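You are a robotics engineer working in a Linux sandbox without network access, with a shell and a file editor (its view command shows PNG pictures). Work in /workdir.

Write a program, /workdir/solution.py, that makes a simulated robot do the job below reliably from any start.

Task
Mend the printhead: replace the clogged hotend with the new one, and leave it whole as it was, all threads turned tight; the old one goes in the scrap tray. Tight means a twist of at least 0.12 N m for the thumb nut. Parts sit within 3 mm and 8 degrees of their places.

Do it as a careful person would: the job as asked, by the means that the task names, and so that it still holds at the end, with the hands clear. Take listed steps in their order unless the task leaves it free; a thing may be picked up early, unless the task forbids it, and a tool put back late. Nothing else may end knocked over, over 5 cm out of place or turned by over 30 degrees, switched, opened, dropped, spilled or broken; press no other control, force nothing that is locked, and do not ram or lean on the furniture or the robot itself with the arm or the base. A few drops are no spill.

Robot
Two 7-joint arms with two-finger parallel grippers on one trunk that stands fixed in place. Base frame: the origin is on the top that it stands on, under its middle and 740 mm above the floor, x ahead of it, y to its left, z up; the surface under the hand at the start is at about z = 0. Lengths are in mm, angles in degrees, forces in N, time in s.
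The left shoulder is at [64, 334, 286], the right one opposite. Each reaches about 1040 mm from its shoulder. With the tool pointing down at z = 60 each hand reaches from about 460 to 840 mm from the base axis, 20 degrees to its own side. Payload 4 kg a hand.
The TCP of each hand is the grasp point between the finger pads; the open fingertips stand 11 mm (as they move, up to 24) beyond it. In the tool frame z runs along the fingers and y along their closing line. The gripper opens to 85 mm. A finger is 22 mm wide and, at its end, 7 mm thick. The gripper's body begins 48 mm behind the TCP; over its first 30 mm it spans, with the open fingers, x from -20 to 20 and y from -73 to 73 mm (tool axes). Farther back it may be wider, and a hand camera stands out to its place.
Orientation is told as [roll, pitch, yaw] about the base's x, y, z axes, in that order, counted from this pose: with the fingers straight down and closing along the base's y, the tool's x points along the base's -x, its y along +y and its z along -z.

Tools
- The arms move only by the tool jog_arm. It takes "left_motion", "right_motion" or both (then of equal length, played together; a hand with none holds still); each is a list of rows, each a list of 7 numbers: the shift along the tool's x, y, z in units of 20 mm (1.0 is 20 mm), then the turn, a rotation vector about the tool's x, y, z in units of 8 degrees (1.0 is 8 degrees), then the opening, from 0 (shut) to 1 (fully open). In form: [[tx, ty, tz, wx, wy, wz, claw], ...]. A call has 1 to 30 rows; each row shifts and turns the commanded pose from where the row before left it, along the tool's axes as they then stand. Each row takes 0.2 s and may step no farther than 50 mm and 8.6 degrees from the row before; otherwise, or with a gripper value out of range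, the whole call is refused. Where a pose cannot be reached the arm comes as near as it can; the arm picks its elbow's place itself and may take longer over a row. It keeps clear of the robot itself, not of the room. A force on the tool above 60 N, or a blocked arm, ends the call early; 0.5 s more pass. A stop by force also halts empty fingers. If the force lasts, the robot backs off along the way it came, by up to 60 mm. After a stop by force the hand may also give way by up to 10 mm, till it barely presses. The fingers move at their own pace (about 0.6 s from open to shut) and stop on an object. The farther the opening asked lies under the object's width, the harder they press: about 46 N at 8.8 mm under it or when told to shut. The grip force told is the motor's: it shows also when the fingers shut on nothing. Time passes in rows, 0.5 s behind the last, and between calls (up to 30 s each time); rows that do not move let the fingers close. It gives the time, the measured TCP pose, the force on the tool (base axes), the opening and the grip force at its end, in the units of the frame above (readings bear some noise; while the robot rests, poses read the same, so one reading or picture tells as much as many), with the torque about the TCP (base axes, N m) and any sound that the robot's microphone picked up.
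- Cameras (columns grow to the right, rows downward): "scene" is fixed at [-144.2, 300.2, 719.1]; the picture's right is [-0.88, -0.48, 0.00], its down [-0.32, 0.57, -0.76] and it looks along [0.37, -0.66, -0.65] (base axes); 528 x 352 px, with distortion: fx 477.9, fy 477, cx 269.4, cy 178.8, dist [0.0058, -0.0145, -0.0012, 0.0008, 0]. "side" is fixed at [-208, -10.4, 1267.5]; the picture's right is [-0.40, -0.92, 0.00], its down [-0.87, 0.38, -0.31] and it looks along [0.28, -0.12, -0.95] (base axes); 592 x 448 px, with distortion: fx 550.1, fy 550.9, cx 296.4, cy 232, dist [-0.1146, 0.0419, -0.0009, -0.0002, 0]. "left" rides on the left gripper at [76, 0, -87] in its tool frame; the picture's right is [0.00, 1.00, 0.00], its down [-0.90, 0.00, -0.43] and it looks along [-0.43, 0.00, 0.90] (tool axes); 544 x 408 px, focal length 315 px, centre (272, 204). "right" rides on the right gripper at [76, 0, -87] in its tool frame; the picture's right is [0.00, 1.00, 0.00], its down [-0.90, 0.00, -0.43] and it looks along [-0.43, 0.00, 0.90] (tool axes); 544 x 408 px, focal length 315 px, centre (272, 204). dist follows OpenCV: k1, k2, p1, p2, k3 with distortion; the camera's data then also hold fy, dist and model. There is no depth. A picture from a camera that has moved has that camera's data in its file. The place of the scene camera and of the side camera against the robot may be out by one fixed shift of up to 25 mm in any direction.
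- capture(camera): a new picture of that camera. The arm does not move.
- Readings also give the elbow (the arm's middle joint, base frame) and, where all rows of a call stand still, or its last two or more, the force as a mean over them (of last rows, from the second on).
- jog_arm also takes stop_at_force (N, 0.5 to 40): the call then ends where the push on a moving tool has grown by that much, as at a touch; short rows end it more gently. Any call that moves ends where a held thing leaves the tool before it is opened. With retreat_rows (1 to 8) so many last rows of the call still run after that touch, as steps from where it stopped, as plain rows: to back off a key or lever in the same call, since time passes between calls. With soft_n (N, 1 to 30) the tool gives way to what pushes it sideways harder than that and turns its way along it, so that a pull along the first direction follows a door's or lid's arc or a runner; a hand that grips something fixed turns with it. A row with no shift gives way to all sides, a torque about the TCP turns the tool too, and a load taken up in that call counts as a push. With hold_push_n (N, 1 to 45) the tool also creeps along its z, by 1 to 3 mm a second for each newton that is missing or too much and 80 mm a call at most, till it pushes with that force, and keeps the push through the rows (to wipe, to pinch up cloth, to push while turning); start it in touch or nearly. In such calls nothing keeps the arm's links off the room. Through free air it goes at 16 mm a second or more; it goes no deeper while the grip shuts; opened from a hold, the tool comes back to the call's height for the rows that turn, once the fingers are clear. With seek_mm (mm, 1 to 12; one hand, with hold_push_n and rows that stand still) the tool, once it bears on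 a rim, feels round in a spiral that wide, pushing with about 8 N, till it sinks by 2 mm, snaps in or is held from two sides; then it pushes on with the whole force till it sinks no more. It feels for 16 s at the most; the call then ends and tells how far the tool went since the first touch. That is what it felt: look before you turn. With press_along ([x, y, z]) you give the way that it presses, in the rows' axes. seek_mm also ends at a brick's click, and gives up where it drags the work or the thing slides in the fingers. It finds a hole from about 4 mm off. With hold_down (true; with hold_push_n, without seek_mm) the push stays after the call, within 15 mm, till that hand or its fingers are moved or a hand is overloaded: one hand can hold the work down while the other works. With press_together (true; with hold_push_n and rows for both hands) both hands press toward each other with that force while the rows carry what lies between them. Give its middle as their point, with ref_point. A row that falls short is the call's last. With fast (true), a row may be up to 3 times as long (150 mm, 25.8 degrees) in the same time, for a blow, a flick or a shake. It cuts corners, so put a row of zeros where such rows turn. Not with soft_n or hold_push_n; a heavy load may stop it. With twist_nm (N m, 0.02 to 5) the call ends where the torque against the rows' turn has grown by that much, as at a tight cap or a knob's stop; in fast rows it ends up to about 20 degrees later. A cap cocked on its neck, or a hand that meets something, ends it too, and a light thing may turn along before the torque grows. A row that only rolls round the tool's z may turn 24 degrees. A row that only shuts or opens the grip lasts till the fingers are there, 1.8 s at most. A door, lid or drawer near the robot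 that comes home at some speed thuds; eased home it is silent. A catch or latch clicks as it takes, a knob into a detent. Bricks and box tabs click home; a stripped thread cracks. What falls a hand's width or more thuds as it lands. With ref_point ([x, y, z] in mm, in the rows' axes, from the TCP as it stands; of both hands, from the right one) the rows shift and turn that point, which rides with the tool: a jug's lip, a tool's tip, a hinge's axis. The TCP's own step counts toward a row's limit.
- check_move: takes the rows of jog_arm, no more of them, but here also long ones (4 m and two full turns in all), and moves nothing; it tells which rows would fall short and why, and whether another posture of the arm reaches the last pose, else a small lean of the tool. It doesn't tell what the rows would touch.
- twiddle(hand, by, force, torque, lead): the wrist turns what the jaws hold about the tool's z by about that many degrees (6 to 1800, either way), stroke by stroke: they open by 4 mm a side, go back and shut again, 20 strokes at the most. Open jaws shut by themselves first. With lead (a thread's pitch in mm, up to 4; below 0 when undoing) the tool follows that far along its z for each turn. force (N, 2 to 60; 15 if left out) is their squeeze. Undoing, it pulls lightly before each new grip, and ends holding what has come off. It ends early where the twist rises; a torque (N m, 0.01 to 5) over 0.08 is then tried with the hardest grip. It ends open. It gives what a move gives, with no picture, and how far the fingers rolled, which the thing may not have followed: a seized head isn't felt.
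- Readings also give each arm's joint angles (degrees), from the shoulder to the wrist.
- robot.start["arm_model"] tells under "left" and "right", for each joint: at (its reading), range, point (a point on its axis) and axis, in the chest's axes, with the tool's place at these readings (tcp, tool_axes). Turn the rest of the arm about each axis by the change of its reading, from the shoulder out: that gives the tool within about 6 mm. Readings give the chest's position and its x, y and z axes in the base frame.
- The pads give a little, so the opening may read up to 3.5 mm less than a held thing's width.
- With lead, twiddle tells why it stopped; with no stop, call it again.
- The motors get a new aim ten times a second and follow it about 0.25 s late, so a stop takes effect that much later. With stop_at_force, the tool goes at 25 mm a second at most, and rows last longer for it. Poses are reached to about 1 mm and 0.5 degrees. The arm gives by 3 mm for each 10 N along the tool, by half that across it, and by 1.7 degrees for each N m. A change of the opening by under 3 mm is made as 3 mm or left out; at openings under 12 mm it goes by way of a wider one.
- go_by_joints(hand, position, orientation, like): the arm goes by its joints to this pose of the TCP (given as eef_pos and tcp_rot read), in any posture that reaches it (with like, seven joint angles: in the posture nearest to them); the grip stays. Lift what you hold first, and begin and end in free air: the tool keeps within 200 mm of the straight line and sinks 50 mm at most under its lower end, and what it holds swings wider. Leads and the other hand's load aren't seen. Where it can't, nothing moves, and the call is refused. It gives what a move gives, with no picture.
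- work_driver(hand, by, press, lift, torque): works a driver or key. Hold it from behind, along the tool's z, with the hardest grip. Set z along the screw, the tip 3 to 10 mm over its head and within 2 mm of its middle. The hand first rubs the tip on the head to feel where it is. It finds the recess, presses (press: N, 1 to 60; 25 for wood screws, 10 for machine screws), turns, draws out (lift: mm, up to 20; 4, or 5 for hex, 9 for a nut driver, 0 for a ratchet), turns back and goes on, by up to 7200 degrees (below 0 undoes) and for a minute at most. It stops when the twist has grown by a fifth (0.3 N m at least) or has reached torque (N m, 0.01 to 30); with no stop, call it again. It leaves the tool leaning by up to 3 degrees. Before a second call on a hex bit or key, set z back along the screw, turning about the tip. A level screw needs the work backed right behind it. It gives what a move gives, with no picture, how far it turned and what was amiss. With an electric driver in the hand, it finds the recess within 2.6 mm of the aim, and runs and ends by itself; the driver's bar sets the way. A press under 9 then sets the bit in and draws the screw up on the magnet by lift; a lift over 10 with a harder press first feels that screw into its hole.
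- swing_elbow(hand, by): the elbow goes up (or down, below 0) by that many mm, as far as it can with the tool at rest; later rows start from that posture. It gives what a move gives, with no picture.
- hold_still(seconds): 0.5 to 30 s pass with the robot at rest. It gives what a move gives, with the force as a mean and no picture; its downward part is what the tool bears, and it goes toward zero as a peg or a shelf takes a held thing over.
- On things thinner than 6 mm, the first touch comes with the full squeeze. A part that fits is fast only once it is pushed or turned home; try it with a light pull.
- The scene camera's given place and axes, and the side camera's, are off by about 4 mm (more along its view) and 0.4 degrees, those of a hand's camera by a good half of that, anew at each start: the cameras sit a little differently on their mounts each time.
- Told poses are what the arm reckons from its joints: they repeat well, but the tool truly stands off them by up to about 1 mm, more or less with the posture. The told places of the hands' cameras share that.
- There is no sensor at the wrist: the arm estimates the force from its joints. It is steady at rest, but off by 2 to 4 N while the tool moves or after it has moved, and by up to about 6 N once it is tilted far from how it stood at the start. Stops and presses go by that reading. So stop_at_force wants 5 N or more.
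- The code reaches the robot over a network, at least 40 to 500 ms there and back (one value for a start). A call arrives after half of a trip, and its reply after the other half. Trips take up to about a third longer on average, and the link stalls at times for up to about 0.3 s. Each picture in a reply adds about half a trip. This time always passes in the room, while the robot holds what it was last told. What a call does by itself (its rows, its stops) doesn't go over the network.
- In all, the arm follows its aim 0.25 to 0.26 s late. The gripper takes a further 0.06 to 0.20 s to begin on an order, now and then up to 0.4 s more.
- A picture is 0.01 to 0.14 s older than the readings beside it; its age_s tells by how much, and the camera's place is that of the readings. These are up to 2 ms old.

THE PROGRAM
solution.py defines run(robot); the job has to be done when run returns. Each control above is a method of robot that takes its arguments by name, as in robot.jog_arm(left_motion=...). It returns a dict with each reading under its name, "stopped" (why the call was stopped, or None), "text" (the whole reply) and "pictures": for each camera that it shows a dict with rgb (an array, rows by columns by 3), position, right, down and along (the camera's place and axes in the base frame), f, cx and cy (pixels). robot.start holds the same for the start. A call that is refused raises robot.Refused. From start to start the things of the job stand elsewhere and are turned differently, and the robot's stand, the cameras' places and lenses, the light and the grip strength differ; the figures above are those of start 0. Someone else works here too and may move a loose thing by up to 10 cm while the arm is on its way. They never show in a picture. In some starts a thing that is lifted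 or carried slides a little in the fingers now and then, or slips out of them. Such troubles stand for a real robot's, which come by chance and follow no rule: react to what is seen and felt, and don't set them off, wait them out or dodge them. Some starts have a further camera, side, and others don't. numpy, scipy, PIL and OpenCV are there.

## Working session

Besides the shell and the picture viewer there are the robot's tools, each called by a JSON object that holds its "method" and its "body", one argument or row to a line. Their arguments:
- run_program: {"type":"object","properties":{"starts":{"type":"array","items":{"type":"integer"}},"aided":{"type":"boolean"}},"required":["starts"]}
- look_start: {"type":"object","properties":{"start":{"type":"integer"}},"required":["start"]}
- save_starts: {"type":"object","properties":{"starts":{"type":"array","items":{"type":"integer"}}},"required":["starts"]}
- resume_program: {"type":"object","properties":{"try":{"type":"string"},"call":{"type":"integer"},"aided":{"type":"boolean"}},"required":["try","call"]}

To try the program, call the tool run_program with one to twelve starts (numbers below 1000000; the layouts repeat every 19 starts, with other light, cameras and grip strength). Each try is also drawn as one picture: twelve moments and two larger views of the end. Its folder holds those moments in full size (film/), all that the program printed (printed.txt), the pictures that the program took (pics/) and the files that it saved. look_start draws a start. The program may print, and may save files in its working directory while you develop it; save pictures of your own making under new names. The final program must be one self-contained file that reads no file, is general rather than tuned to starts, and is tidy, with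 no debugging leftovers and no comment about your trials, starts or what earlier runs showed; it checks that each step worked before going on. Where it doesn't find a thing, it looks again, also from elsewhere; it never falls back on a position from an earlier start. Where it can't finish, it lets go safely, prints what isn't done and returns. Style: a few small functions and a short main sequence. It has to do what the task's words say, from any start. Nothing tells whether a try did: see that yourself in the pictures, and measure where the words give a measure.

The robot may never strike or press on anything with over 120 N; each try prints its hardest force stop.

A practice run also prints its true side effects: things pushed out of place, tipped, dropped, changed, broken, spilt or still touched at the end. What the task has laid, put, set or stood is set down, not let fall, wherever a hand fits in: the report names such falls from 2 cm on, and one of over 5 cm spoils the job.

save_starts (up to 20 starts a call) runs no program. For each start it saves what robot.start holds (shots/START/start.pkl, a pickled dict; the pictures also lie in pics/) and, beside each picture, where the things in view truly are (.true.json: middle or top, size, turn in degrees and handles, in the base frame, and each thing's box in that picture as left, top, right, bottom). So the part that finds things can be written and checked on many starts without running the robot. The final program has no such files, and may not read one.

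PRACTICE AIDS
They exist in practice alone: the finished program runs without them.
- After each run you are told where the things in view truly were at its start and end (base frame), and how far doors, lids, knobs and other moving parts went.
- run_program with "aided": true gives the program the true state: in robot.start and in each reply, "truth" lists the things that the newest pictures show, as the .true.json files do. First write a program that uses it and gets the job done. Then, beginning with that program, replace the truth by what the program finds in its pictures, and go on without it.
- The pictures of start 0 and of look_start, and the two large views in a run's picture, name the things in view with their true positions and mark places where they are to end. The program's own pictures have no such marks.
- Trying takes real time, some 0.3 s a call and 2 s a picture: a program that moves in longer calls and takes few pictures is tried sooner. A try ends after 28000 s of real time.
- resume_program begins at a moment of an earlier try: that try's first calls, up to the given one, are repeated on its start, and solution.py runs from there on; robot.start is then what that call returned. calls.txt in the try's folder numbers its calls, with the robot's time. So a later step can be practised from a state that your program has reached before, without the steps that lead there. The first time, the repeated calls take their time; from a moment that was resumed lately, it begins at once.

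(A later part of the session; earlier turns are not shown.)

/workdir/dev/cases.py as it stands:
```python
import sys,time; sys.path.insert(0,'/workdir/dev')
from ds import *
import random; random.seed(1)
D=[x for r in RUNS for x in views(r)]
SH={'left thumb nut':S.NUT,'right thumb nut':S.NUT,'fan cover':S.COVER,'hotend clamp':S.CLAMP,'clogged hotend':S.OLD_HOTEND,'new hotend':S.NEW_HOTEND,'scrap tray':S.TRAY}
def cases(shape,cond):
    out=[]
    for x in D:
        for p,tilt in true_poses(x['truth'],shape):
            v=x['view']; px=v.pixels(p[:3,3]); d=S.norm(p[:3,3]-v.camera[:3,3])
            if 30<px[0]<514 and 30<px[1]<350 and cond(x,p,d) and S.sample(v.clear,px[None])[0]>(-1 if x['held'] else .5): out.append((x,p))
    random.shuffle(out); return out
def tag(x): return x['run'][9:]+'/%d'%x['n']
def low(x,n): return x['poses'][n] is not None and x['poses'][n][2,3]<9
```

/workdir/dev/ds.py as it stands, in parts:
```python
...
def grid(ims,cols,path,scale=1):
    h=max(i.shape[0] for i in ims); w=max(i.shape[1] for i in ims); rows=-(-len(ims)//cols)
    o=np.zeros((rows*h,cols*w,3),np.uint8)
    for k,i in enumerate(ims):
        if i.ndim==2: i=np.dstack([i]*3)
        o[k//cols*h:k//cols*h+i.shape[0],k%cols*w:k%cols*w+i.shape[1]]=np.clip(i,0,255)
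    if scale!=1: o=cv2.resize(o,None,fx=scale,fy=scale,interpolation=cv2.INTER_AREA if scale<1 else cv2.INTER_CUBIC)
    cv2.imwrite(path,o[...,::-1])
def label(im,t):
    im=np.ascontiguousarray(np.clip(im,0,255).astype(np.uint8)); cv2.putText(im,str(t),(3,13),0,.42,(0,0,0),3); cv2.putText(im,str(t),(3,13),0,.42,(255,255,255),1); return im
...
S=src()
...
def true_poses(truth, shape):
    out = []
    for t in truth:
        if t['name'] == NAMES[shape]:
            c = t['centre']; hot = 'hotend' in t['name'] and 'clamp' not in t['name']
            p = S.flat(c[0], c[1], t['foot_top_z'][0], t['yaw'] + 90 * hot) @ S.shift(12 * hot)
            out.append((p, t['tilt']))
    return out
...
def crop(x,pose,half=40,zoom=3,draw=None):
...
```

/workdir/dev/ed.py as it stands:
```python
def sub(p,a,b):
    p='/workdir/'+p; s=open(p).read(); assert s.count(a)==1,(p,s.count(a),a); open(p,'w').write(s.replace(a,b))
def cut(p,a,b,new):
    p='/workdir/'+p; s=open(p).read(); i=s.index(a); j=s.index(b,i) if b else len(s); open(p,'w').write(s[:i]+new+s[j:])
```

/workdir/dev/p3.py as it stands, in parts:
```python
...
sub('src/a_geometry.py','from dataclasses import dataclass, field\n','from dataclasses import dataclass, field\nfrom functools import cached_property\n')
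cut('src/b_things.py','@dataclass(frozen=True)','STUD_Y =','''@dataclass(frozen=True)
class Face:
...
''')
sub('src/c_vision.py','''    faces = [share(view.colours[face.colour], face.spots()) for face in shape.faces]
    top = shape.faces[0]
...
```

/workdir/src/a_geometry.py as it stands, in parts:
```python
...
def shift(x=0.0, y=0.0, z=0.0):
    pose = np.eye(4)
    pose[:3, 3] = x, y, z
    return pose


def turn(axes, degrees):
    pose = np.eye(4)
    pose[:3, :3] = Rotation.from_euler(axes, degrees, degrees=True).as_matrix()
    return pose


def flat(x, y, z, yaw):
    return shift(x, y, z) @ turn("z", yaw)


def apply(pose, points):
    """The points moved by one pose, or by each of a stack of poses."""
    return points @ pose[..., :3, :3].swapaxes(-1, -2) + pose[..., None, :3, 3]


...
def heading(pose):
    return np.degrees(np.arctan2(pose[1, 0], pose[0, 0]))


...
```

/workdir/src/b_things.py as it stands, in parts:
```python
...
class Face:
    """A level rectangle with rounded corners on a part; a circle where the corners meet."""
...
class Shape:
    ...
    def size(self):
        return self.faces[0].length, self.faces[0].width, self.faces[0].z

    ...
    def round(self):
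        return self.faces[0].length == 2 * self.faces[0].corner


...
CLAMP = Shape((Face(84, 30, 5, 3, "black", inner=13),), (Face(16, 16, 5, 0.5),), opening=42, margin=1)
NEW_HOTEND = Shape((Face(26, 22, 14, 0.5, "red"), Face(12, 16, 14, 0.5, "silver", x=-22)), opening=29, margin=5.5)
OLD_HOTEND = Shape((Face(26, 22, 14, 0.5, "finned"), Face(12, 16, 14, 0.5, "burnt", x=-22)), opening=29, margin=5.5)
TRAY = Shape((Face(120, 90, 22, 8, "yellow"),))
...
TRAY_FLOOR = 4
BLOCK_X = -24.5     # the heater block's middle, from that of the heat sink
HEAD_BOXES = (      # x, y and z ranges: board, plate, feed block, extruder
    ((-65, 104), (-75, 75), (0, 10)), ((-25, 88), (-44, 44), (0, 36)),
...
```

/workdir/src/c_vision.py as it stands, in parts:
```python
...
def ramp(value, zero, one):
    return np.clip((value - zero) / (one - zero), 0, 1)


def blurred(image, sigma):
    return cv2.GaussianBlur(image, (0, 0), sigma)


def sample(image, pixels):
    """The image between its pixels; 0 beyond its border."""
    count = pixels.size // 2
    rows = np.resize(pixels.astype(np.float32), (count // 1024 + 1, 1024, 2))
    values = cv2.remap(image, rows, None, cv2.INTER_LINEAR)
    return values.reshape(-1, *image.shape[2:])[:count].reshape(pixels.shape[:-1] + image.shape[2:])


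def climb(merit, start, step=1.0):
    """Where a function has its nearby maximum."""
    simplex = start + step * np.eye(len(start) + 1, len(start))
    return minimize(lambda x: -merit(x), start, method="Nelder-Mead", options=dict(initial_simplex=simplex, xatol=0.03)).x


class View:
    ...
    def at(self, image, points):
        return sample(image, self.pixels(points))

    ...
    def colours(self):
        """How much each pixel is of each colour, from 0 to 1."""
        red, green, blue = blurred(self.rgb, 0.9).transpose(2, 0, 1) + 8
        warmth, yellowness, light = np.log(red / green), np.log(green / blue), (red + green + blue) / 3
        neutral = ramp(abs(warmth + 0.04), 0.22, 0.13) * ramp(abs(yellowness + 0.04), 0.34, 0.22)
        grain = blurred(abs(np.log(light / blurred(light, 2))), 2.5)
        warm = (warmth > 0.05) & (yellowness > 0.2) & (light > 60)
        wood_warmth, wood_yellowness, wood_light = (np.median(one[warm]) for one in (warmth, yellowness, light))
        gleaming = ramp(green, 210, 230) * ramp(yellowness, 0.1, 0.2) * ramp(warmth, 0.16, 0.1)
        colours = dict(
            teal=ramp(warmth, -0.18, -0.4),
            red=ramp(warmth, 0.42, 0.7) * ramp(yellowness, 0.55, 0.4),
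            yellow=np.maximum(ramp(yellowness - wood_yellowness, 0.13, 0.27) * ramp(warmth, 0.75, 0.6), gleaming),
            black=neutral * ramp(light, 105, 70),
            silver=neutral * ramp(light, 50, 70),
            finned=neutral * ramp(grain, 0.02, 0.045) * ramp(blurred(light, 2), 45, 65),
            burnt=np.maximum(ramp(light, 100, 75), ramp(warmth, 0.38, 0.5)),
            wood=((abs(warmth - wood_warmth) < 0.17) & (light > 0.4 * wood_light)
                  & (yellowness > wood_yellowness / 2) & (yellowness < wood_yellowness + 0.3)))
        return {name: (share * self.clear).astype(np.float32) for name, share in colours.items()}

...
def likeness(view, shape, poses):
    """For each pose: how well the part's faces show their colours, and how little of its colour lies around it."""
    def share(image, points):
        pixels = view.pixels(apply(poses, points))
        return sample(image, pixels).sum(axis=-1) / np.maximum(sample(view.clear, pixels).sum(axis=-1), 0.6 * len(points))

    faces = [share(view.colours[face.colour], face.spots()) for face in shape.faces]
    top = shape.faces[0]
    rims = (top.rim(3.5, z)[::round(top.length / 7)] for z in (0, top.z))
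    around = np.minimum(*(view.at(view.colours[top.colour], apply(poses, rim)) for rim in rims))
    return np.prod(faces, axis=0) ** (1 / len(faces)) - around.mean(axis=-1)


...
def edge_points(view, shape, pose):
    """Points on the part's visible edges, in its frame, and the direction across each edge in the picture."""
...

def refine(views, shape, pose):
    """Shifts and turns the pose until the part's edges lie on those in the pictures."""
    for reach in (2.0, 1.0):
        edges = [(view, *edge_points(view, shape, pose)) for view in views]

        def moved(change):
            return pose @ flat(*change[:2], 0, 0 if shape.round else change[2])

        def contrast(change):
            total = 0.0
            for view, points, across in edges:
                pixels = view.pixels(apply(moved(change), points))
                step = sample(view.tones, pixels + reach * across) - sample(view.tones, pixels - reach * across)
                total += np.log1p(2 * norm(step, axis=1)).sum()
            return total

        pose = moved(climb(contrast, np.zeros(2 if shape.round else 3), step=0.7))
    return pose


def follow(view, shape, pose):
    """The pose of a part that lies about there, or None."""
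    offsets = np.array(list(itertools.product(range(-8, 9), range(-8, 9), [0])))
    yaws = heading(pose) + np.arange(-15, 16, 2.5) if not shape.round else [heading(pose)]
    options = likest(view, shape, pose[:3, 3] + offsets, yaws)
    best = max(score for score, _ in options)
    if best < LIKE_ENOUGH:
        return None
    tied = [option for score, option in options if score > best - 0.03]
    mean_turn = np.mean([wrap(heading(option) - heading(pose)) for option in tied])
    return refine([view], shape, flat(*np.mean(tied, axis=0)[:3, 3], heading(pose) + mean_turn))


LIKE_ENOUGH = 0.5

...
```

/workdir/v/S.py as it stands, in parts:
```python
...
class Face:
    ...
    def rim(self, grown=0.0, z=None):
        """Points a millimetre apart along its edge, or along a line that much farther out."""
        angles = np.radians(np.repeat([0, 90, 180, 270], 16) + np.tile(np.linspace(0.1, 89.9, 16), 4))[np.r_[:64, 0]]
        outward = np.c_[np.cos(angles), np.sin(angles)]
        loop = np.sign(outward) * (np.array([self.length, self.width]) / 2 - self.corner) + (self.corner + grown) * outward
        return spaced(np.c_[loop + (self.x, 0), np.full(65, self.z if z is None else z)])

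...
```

View /workdir/start0/pics/000_side.png

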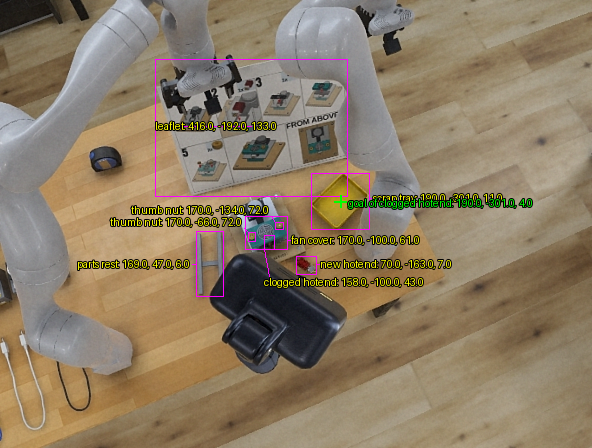

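View /workdir/start0/pics/000_scene.png

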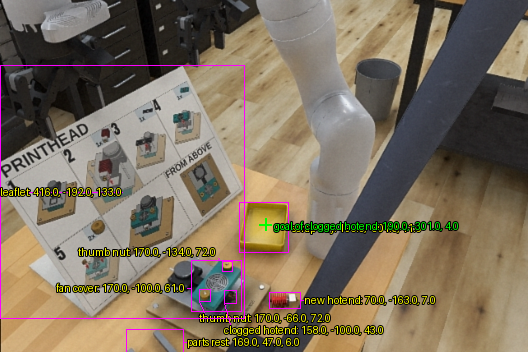

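```bash
cd /workdir && python - <<'E'
import sys; sys.path.insert(0,'dev')
from ed import *
sub('src/b_things.py','Face(12, 16, 14, 0.5, "silver", x=-22)','Face(11.5, 16, 13, 0.5, "silver", x=-23)')
sub('src/b_things.py','Face(12, 16, 14, 0.5, "burnt", x=-22)','Face(11.5, 16, 13, 0.5, "burnt", x=-23)')
sub('src/b_things.py','BLOCK_X = -24.5     # the heater block\'s middle, from that of the heat sink\n','')
E
cat > dev/f1.py <<'E'
from cases import *
rng=np.random.default_rng(0)
want=sys.argv[1:] or list(SH)
for name in ['left thumb nut','fan cover','hotend clamp','clogged hotend','new hotend','scrap tray']:
    if not any(w in name for w in want): continue
    sh=SH[name]
    C=cases(sh,lambda x,p,d:d<260 and not x['held'] and x['gap']<80 and S.norm((x['tcp'][:3,3]-p[:3,3])[:2])<70)[:70]
    E=[];t=time.time();bad=[]
    for x,p in C:
        g=S.shift(*rng.uniform(-3,3,2))@p@S.turn('z',rng.uniform(-5,5))
        q=S.follow(x['view'],sh,g)
        if q is None: bad.append((tag(x),'none',round(float(S.likeness(x['view'],sh,p)),2),round(p[2,3]))); continue
        e=(S.inv(p)@q); e=[*e[:2,3],0 if sh.round else S.heading(e),S.likeness(x['view'],sh,q),p[2,3]]; E.append(e)
        if S.norm(e[:2])>2 or abs(e[2])>3: bad.append((tag(x),np.round(e,1).tolist()))
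    E=np.array(E); print(name,len(C),'t %.2f'%((time.time()-t)/len(C)),'mean',E.mean(0),'sd',E.std(0),'minlike',np.percentile(E[:,3],[0,10,50])); print('   ',bad)
E
cd dev && python f1.py
```

```text
left thumb nut 70 t 0.03 mean [-0.14  0.29  0.    0.95 42.23] sd [ 0.61  0.9   0.    0.06 33.51] minlike [0.65 0.9  0.97]
    [('39/35', [-0.4, 5.2, 0.0, 0.9, 0.0]), ('43/34', [-0.1, 2.0, 0.0, 1.0, 0.0]), ('42/26', [-0.5, 2.4, 0.0, 1.0, 0.0]), ('45/42', [-1.7, 1.1, 0.0, 1.0, 0.0])]
fan cover 70 t 0.05 mean [-0.37  0.31  0.01  0.85 47.93] sd [ 0.54  0.7   0.27  0.08 18.41] minlike [0.71 0.78 0.82]
    [('55/43', [-0.7, 4.1, 0.7, 0.7, 55.0])]
hotend clamp 70 t 0.04 mean [-0.49  0.34  0.11  0.82 25.  ] sd [ 0.57  0.46  0.23  0.14 25.  ] minlike [0.58 0.61 0.82]
    [('53/6', 'none', 0.07, 50), ('47/14', 'none', 0.12, 50), ('2/6', 'none', 0.06, 50), ('50/11', 'none', 0.05, 50), ('55/47', 'none', 0.06, 50), ('47/8', 'none', 0.12, 50), ('51/31', 'none', 0.12, 50), ('46/40', 'none', 0.05, 50), ('45/15', 'none', 0.05, 50), ('44/38', 'none', 0.09, 50), ('43/39', 'none', 0.01, 50), ('47/34', 'none', 0.0, 50), ('0/35', 'none', 0.07, 50), ('39/37', 'none', 0.04, 50), ('42/45', 'none', 0.1, 50), ('0/8', 'none', 0.06, 50), ('4/7', 'none', 0.08, 50), ('46/34', 'none', 0.13, 50), ('43/40', 'none', 0.17, 50), ('45/11', 'none', -0.03, 50), ('45/45', 'none', 0.09, 50), ('55/8', 'none', 0.01, 50), ('51/14', 'none', 0.14, 50), ('45/41', 'none', 0.12, 50), ('44/7', 'none', 0.08, 50), ('2/8', 'none', 0.09, 50), ('42/46', 'none', 0.05, 50), ('53/11', 'none', -0.04, 50), ('0/14', 'none', 0.04, 50), ('45/48', 'none', 0.09, 50), ('50/43', 'none', 0.08, 50), ('46/43', 'none', 0.08, 50), ('2/35', 'none', 0.1, 50), ('50/40', 'none', 0.09, 50), ('43/8', 'none', 0.17, 50), ('39/43', 'none', 0.13, 50), ('50/42',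 'none', 0.06, 50), ('17/6', 'none', 0.04, 50), ('42/42', 'none', 0.01, 50), ('4/6', 'none', 0.05, 50), ('50/44', 'none', 0.09, 50), ('42/43', 'none', 0.08, 50), ('2/11', 'none', -0.0, 50), ('43/11', 'none', -0.03, 50), ('50/34', 'none', 0.11, 50), ('45/14', 'none', 0.2, 50), ('39/11', 'none', -0.05, 50), ('50/37', 'none', 0.12, 50), ('50/41', 'none', 0.03, 50), ('43/6', 'none', 0.02, 50), ('44/41', 'none', 0.06, 50), ('42/14', 'none', 0.11, 50)]
clogged hotend 70 t 0.06 mean [ 0.07  0.03  0.9   0.52 28.78] sd [ 3.75  3.15 10.05  0.28 13.64] minlike [-0.32  0.29  0.5 ]
    [('47/7', 'none', 0.04, 36), ('4/41', [0.7, -2.3, -5.2, 0.5, 36.0]), ('51/17', [5.0, 7.1, 10.9, 0.5, 36.0]), ('55/14', [5.6, 2.9, 3.4, 0.5, 36.0]), ('39/8', 'none', -0.16, 36), ('0/14', 'none', 0.06, 36), ('39/14', 'none', -0.02, 36), ('47/17', [7.3, -4.2, 16.0, 0.5, 36.0]), ('4/21', [0.1, -0.4, -10.0, 0.3, 36.0]), ('55/11', [-9.4, 1.0, 16.2, 0.2, 36.0]), ('0/6', 'none', 0.05, 36), ('53/14', 'none', 0.16, 36), ('2/14', 'none', 0.03, 36), ('41/6', 'none', -0.02, 36), ('2/11', [-1.7, 0.5, 14.5, 0.6, 36.0]), ('17/8', [-1.0, -8.5, -30.2, 0.5, 36.0]), ('42/7', 'none', -0.27, 36), ('43/17', [8.7, 6.5, 7.4, 0.6, 36.0]), ('4/46', [0.2, -1.9, -4.9, 0.4, 36.0]), ('2/6', 'none', 0.1, 36), ('45/15', 'none', 0.34, 36), ('45/6', 'none', 0.28, 36), ('53/8', 'none', -0.07, 36), ('51/14', 'none', -0.11, 36), ('4/35', [0.5, 2.2, 4.5, 0.7, 36.0]), ('47/14', 'none', 0.01, 36), ('4/65', [-0.2, -1.6, -5.0, 0.7, 36.0]), ('50/11', 'none', 0.12, 36), ('55/7', 'none', 0.23, 36), ('4/45', [3.9, -2.3, -7.0, 0.4, 36.0]), ('53/11', [1.4, 0.4, 18.2, 0.4, 36.0]), ('47/6', 'none', -0.5, 36), ('41/11', [-1.5, 0.7, 12.6, 0.5, 36.0]), ('47/11', [1.1, -0.4, 19.0, 0.3, 36.0]), ('43/8', [2.7, 9.5, -20.2, -0.3, 36.0]), ('50/20', [0.3, -2.2,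 -5.3, 0.3, 36.0]), ('46/8', [5.9, -0.3, -10.7, -0.0, 36.0]), ('42/8', 'none', 0.11, 36), ('46/6', 'none', 0.15, 36), ('43/20', [-2.1, -2.8, -3.6, 0.8, 36.0]), ('45/8', [-10.5, -4.4, -7.7, -0.0, 36.0]), ('4/61', [0.5, -1.9, -4.3, 0.4, 36.0]), ('2/7', 'none', 0.07, 36), ('39/11', [-0.5, 0.2, 16.4, 0.4, 36.0]), ('0/7', 'none', 0.07, 36), ('53/7', [-6.4, 6.4, 2.5, 0.5, 36.0]), ('45/16', [-6.2, -0.2, -2.9, 0.5, 36.0]), ('0/8', [-4.1, -2.5, -6.7, 0.5, 36.0]), ('17/11', 'none', -0.17, 36), ('42/6', 'none', -0.07, 36), ('45/7', 'none', 0.1, 36), ('4/17', [-1.3, 0.0, 10.6, 0.5, 36.0]), ('42/14', 'none', -0.25, 36), ('51/7', 'none', -0.04, 36), ('17/6', 'none', -0.0, 36), ('4/20', [0.3, 2.4, 4.5, 0.7, 36.0]), ('2/8', 'none', 0.24, 36), ('4/30', [4.2, -2.1, -6.2, 0.4, 36.0]), ('46/11', [-0.3, -1.0, 10.2, 0.4, 36.0])]
new hotend 70 t 0.05 mean [-0.7   0.21  0.31  0.91 17.22] sd [ 1.82  0.71  0.67  0.16 17.98] minlike [0.59 0.61 1.  ]
    [('42/45', 'none', 0.0, 36), ('50/44', 'none', 0.0, 36), ('39/41', 'none', 0.0, 36), ('55/43', 'none', 0.0, 36), ('41/40', 'none', 0.0, 36), ('50/43', 'none', 0.0, 36), ('43/33', 'none', 0.0, 36), ('50/41', 'none', 0.0, 36), ('43/39', 'none', 0.0, 36), ('55/40', 'none', 0.0, 36), ('39/44', 'none', 0.0, 36), ('50/34', 'none', 0.0, 36), ('44/42', 'none', 0.0, 36), ('46/43', 'none', 0.0, 36), ('45/41', 'none', 0.0, 36), ('42/39', 'none', 0.0, 36), ('50/42', 'none', 0.0, 36), ('51/39', 'none', 0.0, 36), ('41/33', 'none', 0.0, 36), ('55/29', [-1.9, 0.8, 0.1, 1.0, 0.0]), ('42/43', 'none', 0.0, 36), ('47/38', 'none', 0.0, 36), ('43/40', 'none', 0.0, 36), ('55/34', [-4.8, 2.0, 2.4, 0.6, 36.0]), ('51/42', 'none', 0.0, 36), ('44/45', 'none', 0.0, 36), ('43/28', [-2.4, 0.1, 0.8, 0.6, 36.0]), ('44/43', 'none', 0.0, 36), ('39/40', 'none', 0.0, 36), ('47/28', [3.8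, -1.1, -1.0, 0.6, 36.0]), ('51/40', 'none', 0.0, 36), ('50/26', [-2.1, 0.3, 0.4, 1.0, 0.0]), ('45/44', 'none', 0.0, 36), ('41/39', 'none', 0.0, 36), ('45/47', 'none', 0.0, 36), ('55/37', 'none', 0.0, 36), ('39/43', 'none', 0.0, 36), ('43/42', 'none', 0.0, 36), ('41/41', 'none', 0.0, 36), ('51/28', [2.2, -0.0, 1.3, 0.6, 36.0]), ('46/40', 'none', 0.0, 36), ('50/46', 'none', 0.0, 36), ('42/42', 'none', 0.0, 36), ('50/37', 'none', 0.0, 36), ('0/28', [-4.4, 0.6, 1.0, 0.6, 36.0]), ('44/41', 'none', 0.0, 36), ('41/36', 'none', 0.0, 36), ('47/34', 'none', 0.0, 36), ('44/35', 'none', 0.0, 36), ('39/42', 'none', 0.0, 36), ('47/40', 'none', 0.0, 36), ('41/43', 'none', 0.0, 36), ('2/31', 'none', 0.0, 36), ('47/31', 'none', 0.0, 36)]
scrap tray 14 t 0.06 mean [0.04 0.43 0.1  0.9  0.  ] sd [0.96 1.04 0.45 0.05 0.  ] minlike [0.73 0.88 0.91]
    [('42/22', [-0.2, 3.3, -0.3, 0.9, 0.0]), ('2/22', [2.6, 0.6, -0.2, 0.9, 0.0])]
```

```bash
cd /workdir && cat >> dev/cases.py <<'E'
def shown(x,sh,p):
    def on(s,z): return any(abs(q[2,3]-z)<4 and S.norm((q-p)[:2,3])<30 for q,_ in true_poses(x['truth'],s))
    if sh is S.CLAMP: return not (p[2,3]>40 and on(S.COVER,55))
    if sh in (S.OLD_HOTEND,S.NEW_HOTEND): return not (p[2,3]>30 and (on(S.CLAMP,50) or on(S.COVER,55)))
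    return True
def outline(sh,p,col): return [(S.apply(p,f.rim()[::2]),col) for f in sh.faces+sh.holes]
E
cat > dev/f1.py <<'E'
from cases import *
rng=np.random.default_rng(0)
want=sys.argv[1:] or list(SH); ims=[]
for name in ['left thumb nut','fan cover','hotend clamp','clogged hotend','new hotend','scrap tray']:
    if not any(w in name for w in want): continue
    sh=SH[name]
    C=cases(sh,lambda x,p,d:d<260 and not x['held'] and x['gap']<80 and S.norm((x['tcp'][:3,3]-p[:3,3])[:2])<70 and shown(x,sh,p))[:120]
    E=[];t=time.time();bad=[]
    for x,p in C:
        g=S.shift(*rng.uniform(-3,3,2))@p@S.turn('z',rng.uniform(-5,5))
        q=S.follow(x['view'],sh,g)
        if q is None: bad.append((tag(x),'none',round(float(S.likeness(x['view'],sh,p)),2),round(p[2,3])))
        else:
            e=(S.inv(p)@q); e=[*e[:2,3],0 if sh.round else S.heading(e),S.likeness(x['view'],sh,q),p[2,3]]; E.append(e)
            if not(S.norm(e[:2])>2 or abs(e[2])>3): continue
            bad.append((tag(x),np.round(e,1).tolist()))
        h=40 if sh.size[0]<50 else 120
        ims.append(label(crop(x,p,h,240//(2*h),outline(sh,p,(0,255,0))+(outline(sh,q,(255,0,255)) if q is not None else [])),tag(x)))
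    E=np.array(E); print(name,len(C),'t %.2f'%((time.time()-t)/len(C)),'mean',E.mean(0),'sd',E.std(0),'minlike',np.percentile(E[:,3],[0,10,50])); print('   ',len(bad),bad[:12])
grid(ims[:30],6,'/workdir/v/a.png')
E
cd dev && python f1.py nut cover clamp new tray
```

```text
left thumb nut 120 t 0.03 mean [-0.13  0.22  0.    0.96 43.43] sd [ 0.61  0.79  0.    0.05 33.1 ] minlike [0.65 0.9  0.98]
    4 [('39/35', [-0.4, 5.2, 0.0, 0.9, 0.0]), ('43/34', [-0.1, 2.0, 0.0, 1.0, 0.0]), ('42/26', [-0.5, 2.4, 0.0, 1.0, 0.0]), ('45/42', [-1.7, 1.1, 0.0, 1.0, 0.0])]
fan cover 120 t 0.05 mean [-0.38  0.22 -0.    0.86 47.67] sd [ 0.53  0.8   0.28  0.08 18.7 ] minlike [0.69 0.78 0.83]
    3 [('4/11', [-0.1, 5.8, 0.3, 0.8, 55.0]), ('17/11', [0.2, 3.7, 0.3, 0.8, 55.0]), ('45/15', [-1.9, -0.9, 0.2, 1.0, 55.0])]
hotend clamp 57 t 0.05 mean [-0.28  0.25  0.11  0.82 24.56] sd [ 0.51  0.49  0.3   0.12 25.  ] minlike [0.53 0.63 0.85]
    0 []
new hotend 38 t 0.07 mean [-0.45  0.07  0.07  0.99 12.32] sd [ 0.84  0.68  0.42  0.02 17.08] minlike [0.93 0.98 1.  ]
    2 [('50/26', [-2.2, 0.3, 0.2, 1.0, 0.0]), ('55/29', [-1.9, 0.8, 0.1, 1.0, 0.0])]
scrap tray 14 t 0.07 mean [-0.33  0.42  0.08  0.89  0.  ] sd [1.14 1.01 0.49 0.06 0.  ] minlike [0.74 0.82 0.91]
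    1 [('42/22', [-3.6, 3.1, -0.6, 0.8, 0.0])]
```

View /workdir/v/a.png

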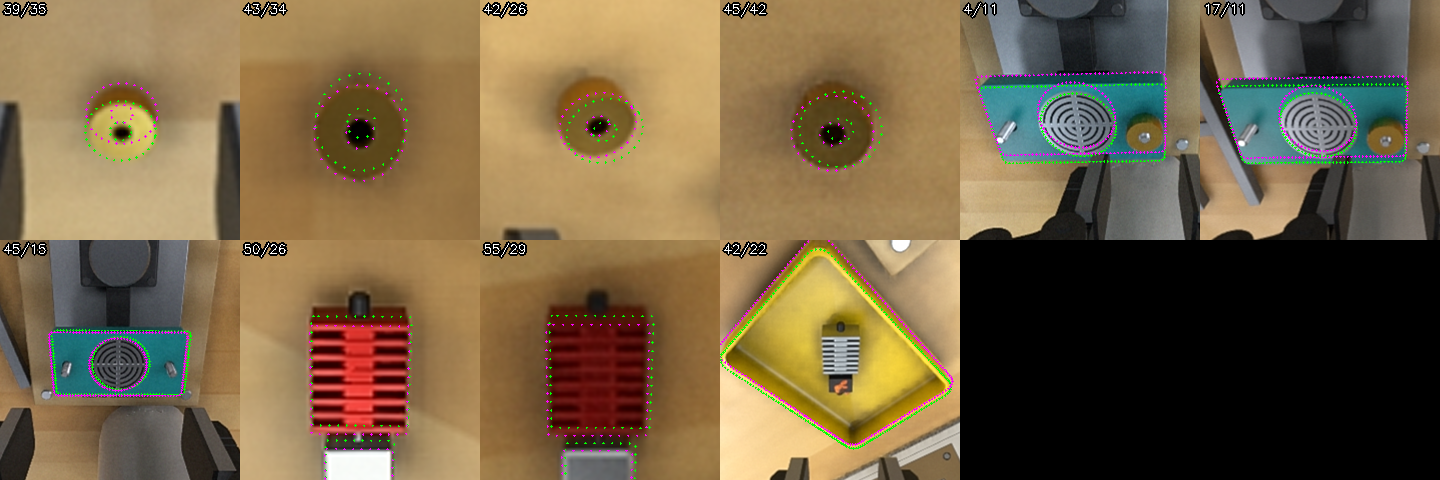

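```bash
cd /workdir && python - <<'E'
import sys; sys.path.insert(0,'dev')
from ed import *
cut('src/c_vision.py','def refine(','def follow(','''def refine(views, shape, pose):
    """Shifts and turns the pose until the part's edges lie on those in the pictures."""
    def contrast(poses):
        total = 0.0
        for view, points, across in edges:
            pixels = view.pixels(apply(poses, points))
            step = sample(view.tones, pixels + reach * across) - sample(view.tones, pixels - reach * across)
            total += np.log1p(2 * norm(step, axis=-1)).sum(axis=-1)
        return total

    def moved(change):
        return pose @ flat(*change[:2], 0, 0 if shape.round else change[2])

    for reach, span in ((2.0, 6), (1.0, 0)):
        edges = [(view, *edge_points(view, shape, pose)) for view in views]
        shifted = np.array([pose @ shift(x, y) for x, y in itertools.product(range(-span, span + 1), repeat=2)])
        pose = shifted[contrast(shifted).argmax()]
        pose = moved(climb(lambda change: contrast(moved(change)), np.zeros(2 if shape.round else 3), step=0.7))
    return pose


''')
E
cd dev && python f1.py nut cover clamp new tray
```

```text
left thumb nut 120 t 0.03 mean [-0.13  0.17  0.    0.96 43.43] sd [ 0.61  0.65  0.    0.05 33.1 ] minlike [0.65 0.9  0.98]
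    3 [('43/34', [-0.1, 2.0, 0.0, 1.0, 0.0]), ('42/26', [-0.5, 2.3, 0.0, 1.0, 0.0]), ('45/42', [-1.8, 1.1, 0.0, 1.0, 0.0])]
fan cover 120 t 0.06 mean [-0.38  0.14 -0.01  0.86 47.67] sd [ 0.53  0.54  0.28  0.08 18.7 ] minlike [0.68 0.78 0.83]
    1 [('45/15', [-1.8, -0.9, 0.2, 1.0, 55.0])]
hotend clamp 57 t 0.07 mean [-0.28  0.25  0.11  0.82 24.56] sd [ 0.51  0.49  0.3   0.12 25.  ] minlike [0.53 0.64 0.85]
    0 []
new hotend 38 t 0.08 mean [-0.45  0.07  0.07  0.99 12.32] sd [ 0.84  0.67  0.42  0.02 17.08] minlike [0.93 0.98 1.  ]
    2 [('50/26', [-2.2, 0.3, 0.2, 1.0, 0.0]), ('55/29', [-1.9, 0.8, 0.1, 1.0, 0.0])]
scrap tray 14 t 0.07 mean [-0.62  0.41  0.1   0.89  0.  ] sd [1.29 1.01 0.48 0.06 0.  ] minlike [0.74 0.81 0.91]
    2 [('42/22', [-3.6, 3.1, -0.6, 0.8, 0.0]), ('50/22', [-3.0, 0.9, 0.6, 0.9, 0.0])]
```

View /workdir/v/a.png

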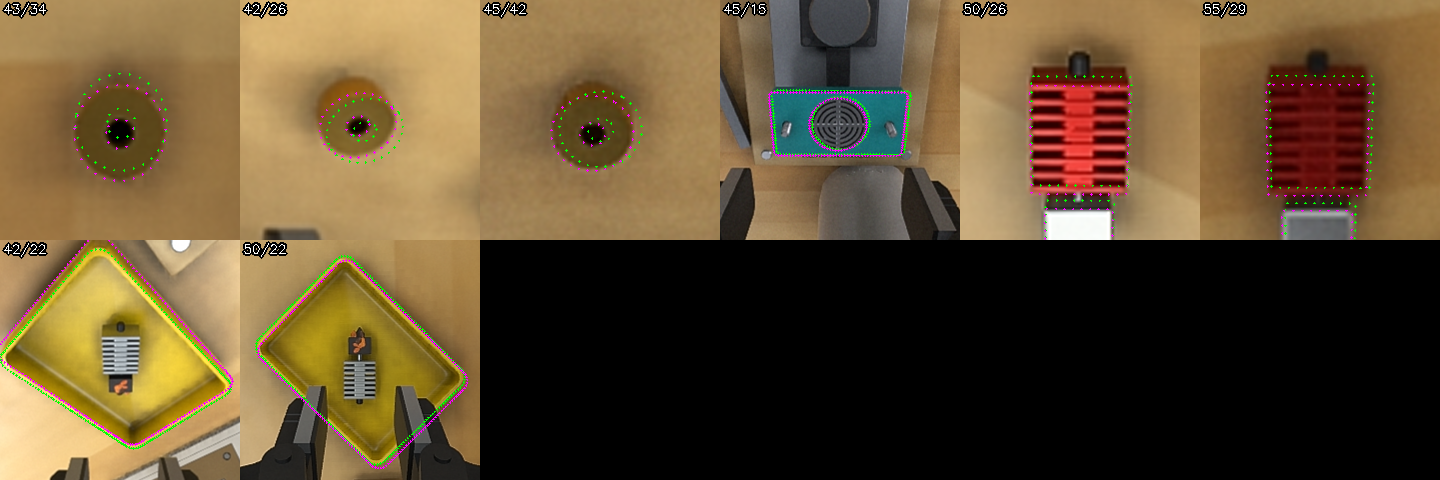

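```bash
cd /workdir/dev && cat > f2.py <<'E'
from cases import *
rng=np.random.default_rng(0)
sh=S.OLD_HOTEND; ims=[]
C=cases(sh,lambda x,p,d:d<330 and not x['held'] and x['gap']<80 and S.norm((x['tcp'][:3,3]-p[:3,3])[:2])<100 and shown(x,sh,p))
C.sort(key=lambda c:c[1][2,3])
for x,p in C:
    g=S.shift(*rng.uniform(-3,3,2))@p@S.turn('z',rng.uniform(-5,5))
    q=S.follow(x['view'],sh,g); l=float(S.likeness(x['view'],sh,p))
    e=None if q is None else (S.inv(p)@q)
    t='%s z%d %.2f '%(tag(x),p[2,3],l)+('' if q is None else '%.1f %.1f %.0f'%(*e[:2,3],S.heading(e)))
    ims.append(label(crop(x,p,50,2,(outline(sh,q,(255,0,255)) if q is not None else [])),t))
print(len(ims)); grid(ims[:48],8,'/workdir/v/a.png')
E
python f2.py
```

```text
49
```

View /workdir/v/a.png

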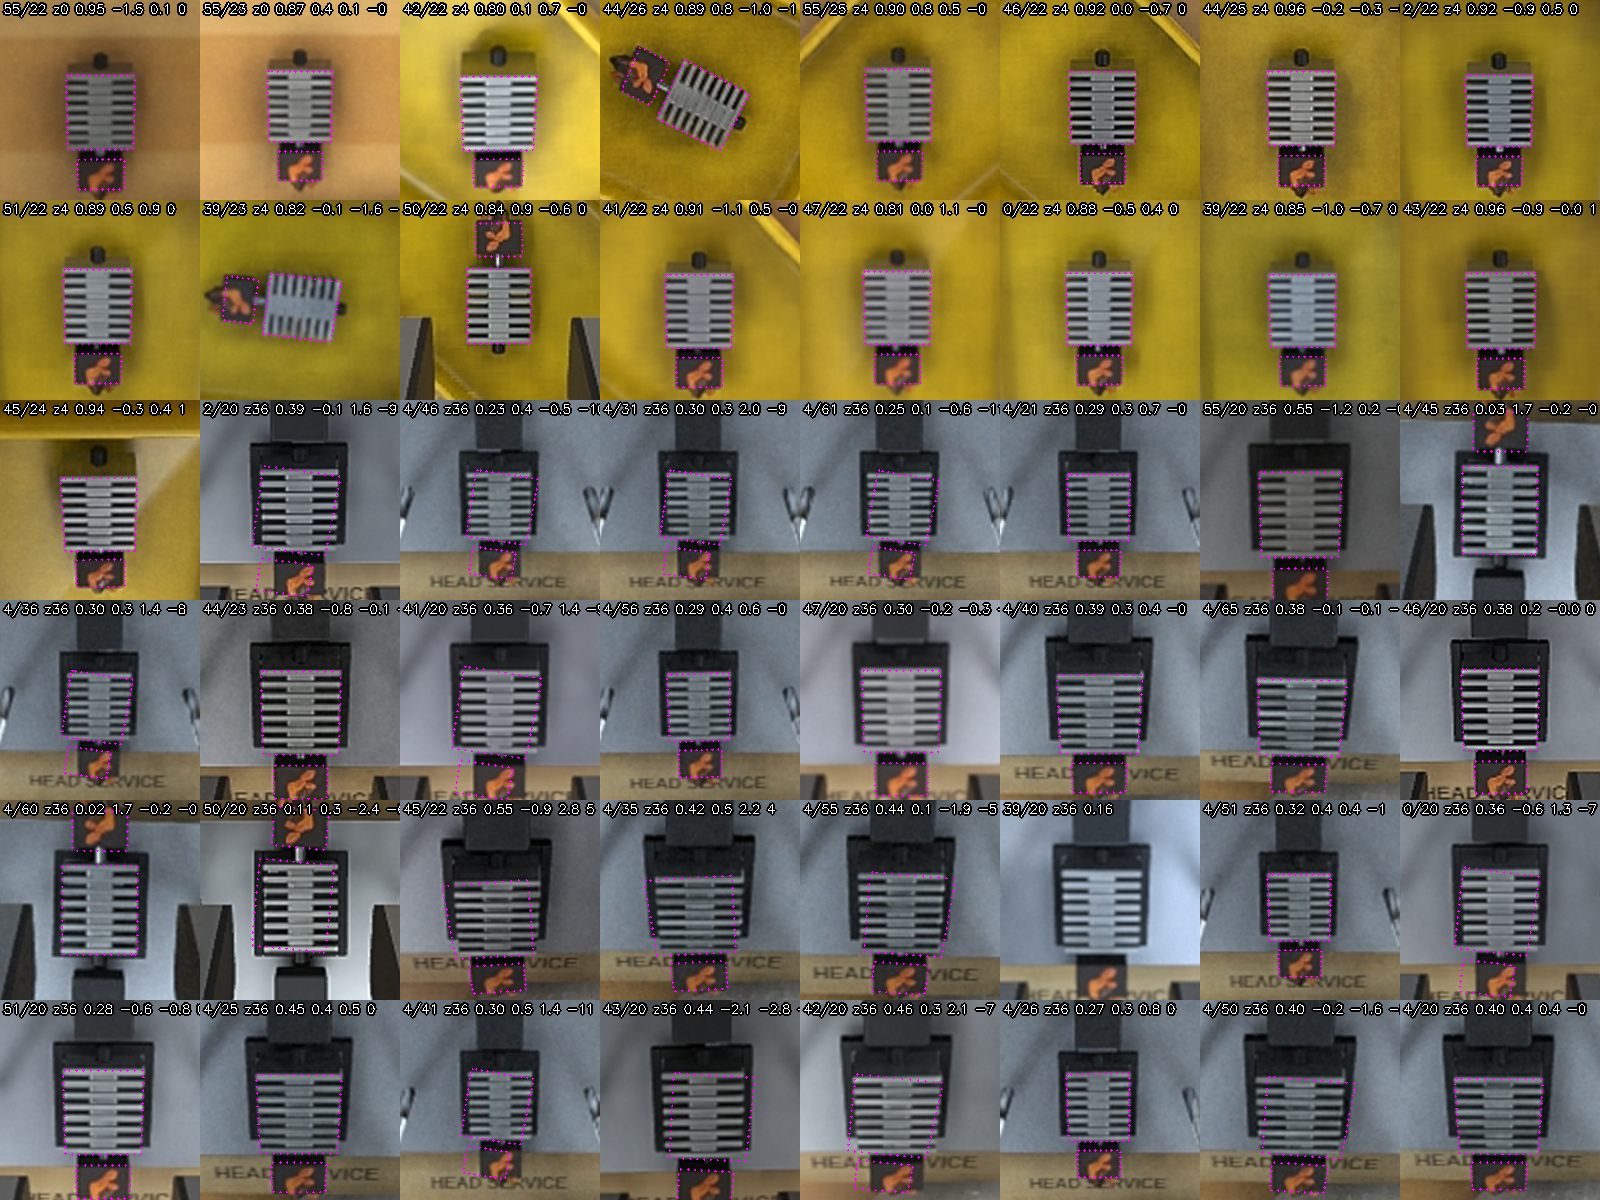

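```bash
cd /workdir && python - <<'E'
import sys; sys.path.insert(0,'dev')
from ed import *
cut('src/c_vision.py','def refine(','def follow(','''def around(pose, shape, reach):
    """Poses like this one: shifted by up to the reach, and turned by up to twice as many degrees."""
    yaws = [0] if shape.round else np.linspace(-2 * reach, 2 * reach, 13)
    poses = np.tile([pose @ turn("z", yaw) for yaw in yaws], ((2 * reach + 1) ** 2, 1, 1, 1))
    poses[..., :2, 3] += np.array(list(itertools.product(range(-reach, reach + 1), repeat=2)))[:, None]
    return poses.reshape(-1, 4, 4)


def refine(views, shape, pose):
    """Shifts and turns the pose until the part's edges lie on those in the pictures."""
    def contrast(poses):
        total = 0.0
        for view, points, across in edges:
            pixels = view.pixels(apply(poses, points))
            step = sample(view.tones, pixels + width * across) - sample(view.tones, pixels - width * across)
            total += np.log1p(2 * norm(step, axis=-1)).sum(axis=-1)
        return total

    def moved(change):
        return pose @ flat(*change[:2], 0, 0 if shape.round else change[2])

    for width, reach in ((2.0, 6), (1.0, 0)):
        edges = [(view, *edge_points(view, shape, pose)) for view in views]
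        pose = max(around(pose, shape, reach), key=contrast)
        pose = moved(climb(lambda change: contrast(moved(change)), np.zeros(2 if shape.round else 3), step=0.7))
    return pose


''')
sub('src/c_vision.py','pose = max(around(pose, shape, reach), key=contrast)','poses = around(pose, shape, reach)\n        pose = poses[contrast(poses).argmax()]')
cut('src/c_vision.py','def follow(','LIKE_ENOUGH = 0.5','''def follow(view, shape, pose):
    """The pose of a part that lies about there, or None."""
    poses = around(pose, shape, 8)
    scores = likeness(view, shape, poses)
    if scores.max() < LIKE_ENOUGH:
        return None
    tied = poses[scores > scores.max() - 0.03].mean(axis=0)
    return refine([view], shape, flat(*tied[:3, 3], heading(tied)))


''')
sub('src/c_vision.py','''    around = np.minimum(*(view.at(view.colours[top.colour], apply(poses, rim)) for rim in rims))
    return np.prod(faces, axis=0) ** (1 / len(faces)) - around.mean(axis=-1)''','''    beside = np.minimum(*(view.at(view.colours[top.colour], apply(poses, rim)) for rim in rims))
    return np.prod(faces, axis=0) ** (1 / len(faces)) - beside.mean(axis=-1)''')
sub('src/c_vision.py','ramp(blurred(light, 2), 45, 65),','ramp(cv2.morphologyEx(light, cv2.MORPH_CLOSE, np.ones((5, 5))), 50, 70),')
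E
cd dev; python f2.py
```

```text
49
```

View /workdir/v/a.png

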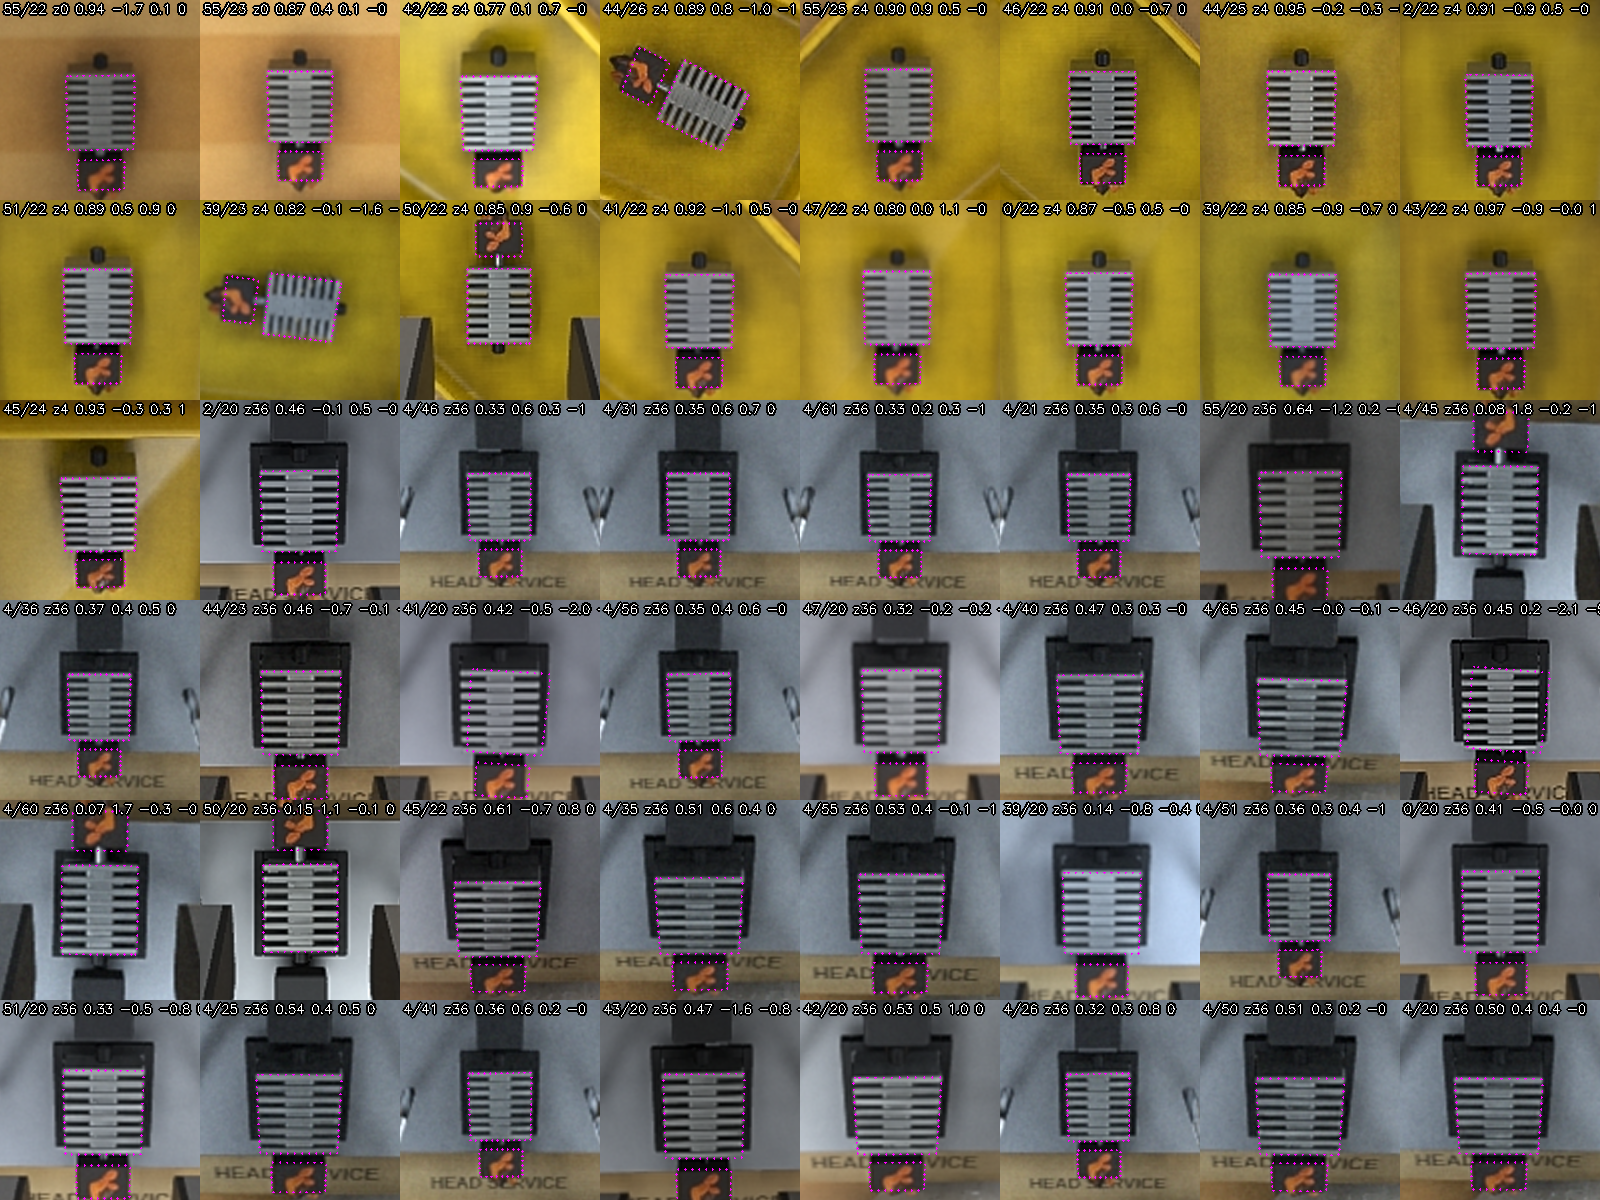

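```bash
cd /workdir && python - <<'E'
import sys; sys.path.insert(0,'dev')
from ed import *
sub('src/c_vision.py','top.rim(3.5, z)','top.rim(7, z)')
E
cd dev; python f1.py | cut -c1-600
```

```text
left thumb nut 120 t 0.03 mean [-0.13  0.17  0.    0.96 43.43] sd [ 0.6   0.65  0.    0.05 33.1 ] minlike [0.65 0.9  0.98]
    3 [('43/34', [-0.1, 2.0, 0.0, 1.0, 0.0]), ('42/26', [-0.5, 2.4, 0.0, 1.0, 0.0]), ('45/42', [-1.7, 1.1, 0.0, 1.0, 0.0])]
fan cover 120 t 0.15 mean [-0.38  0.14 -0.01  0.86 47.67] sd [ 0.53  0.55  0.27  0.08 18.7 ] minlike [0.68 0.78 0.83]
    1 [('45/15', [-1.9, -0.9, 0.2, 1.0, 55.0])]
hotend clamp 57 t 0.14 mean [-0.27  0.25  0.11  0.87 24.56] sd [ 0.51  0.49  0.31  0.08 25.  ] minlike [0.69 0.78 0.88]
    0 []
clogged hotend 49 t 0.11 mean [ 0.07  0.12 -0.12  0.84 24.73] sd [ 0.78  0.55  0.41  0.08 15.47] minlike [0.63 0.74 0.83]
    0 []
new hotend 38 t 0.11 mean [-0.45  0.07  0.08  0.99 12.32] sd [ 0.84  0.68  0.41  0.01 17.08] minlike [0.93 0.98 1.  ]
    2 [('50/26', [-2.2, 0.3, 0.2, 1.0, 0.0]), ('55/29', [-1.9, 0.8, 0.1, 1.0, 0.0])]
scrap tray 14 t 0.17 mean [-0.63  0.41  0.09  0.9   0.  ] sd [1.29 1.   0.48 0.05 0.  ] minlike [0.74 0.87 0.92]
    2 [('50/22', [-3.0, 0.9, 0.6, 0.9, 0.0]), ('42/22', [-3.6, 3.1, -0.6, 0.9, 0.0])]
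```

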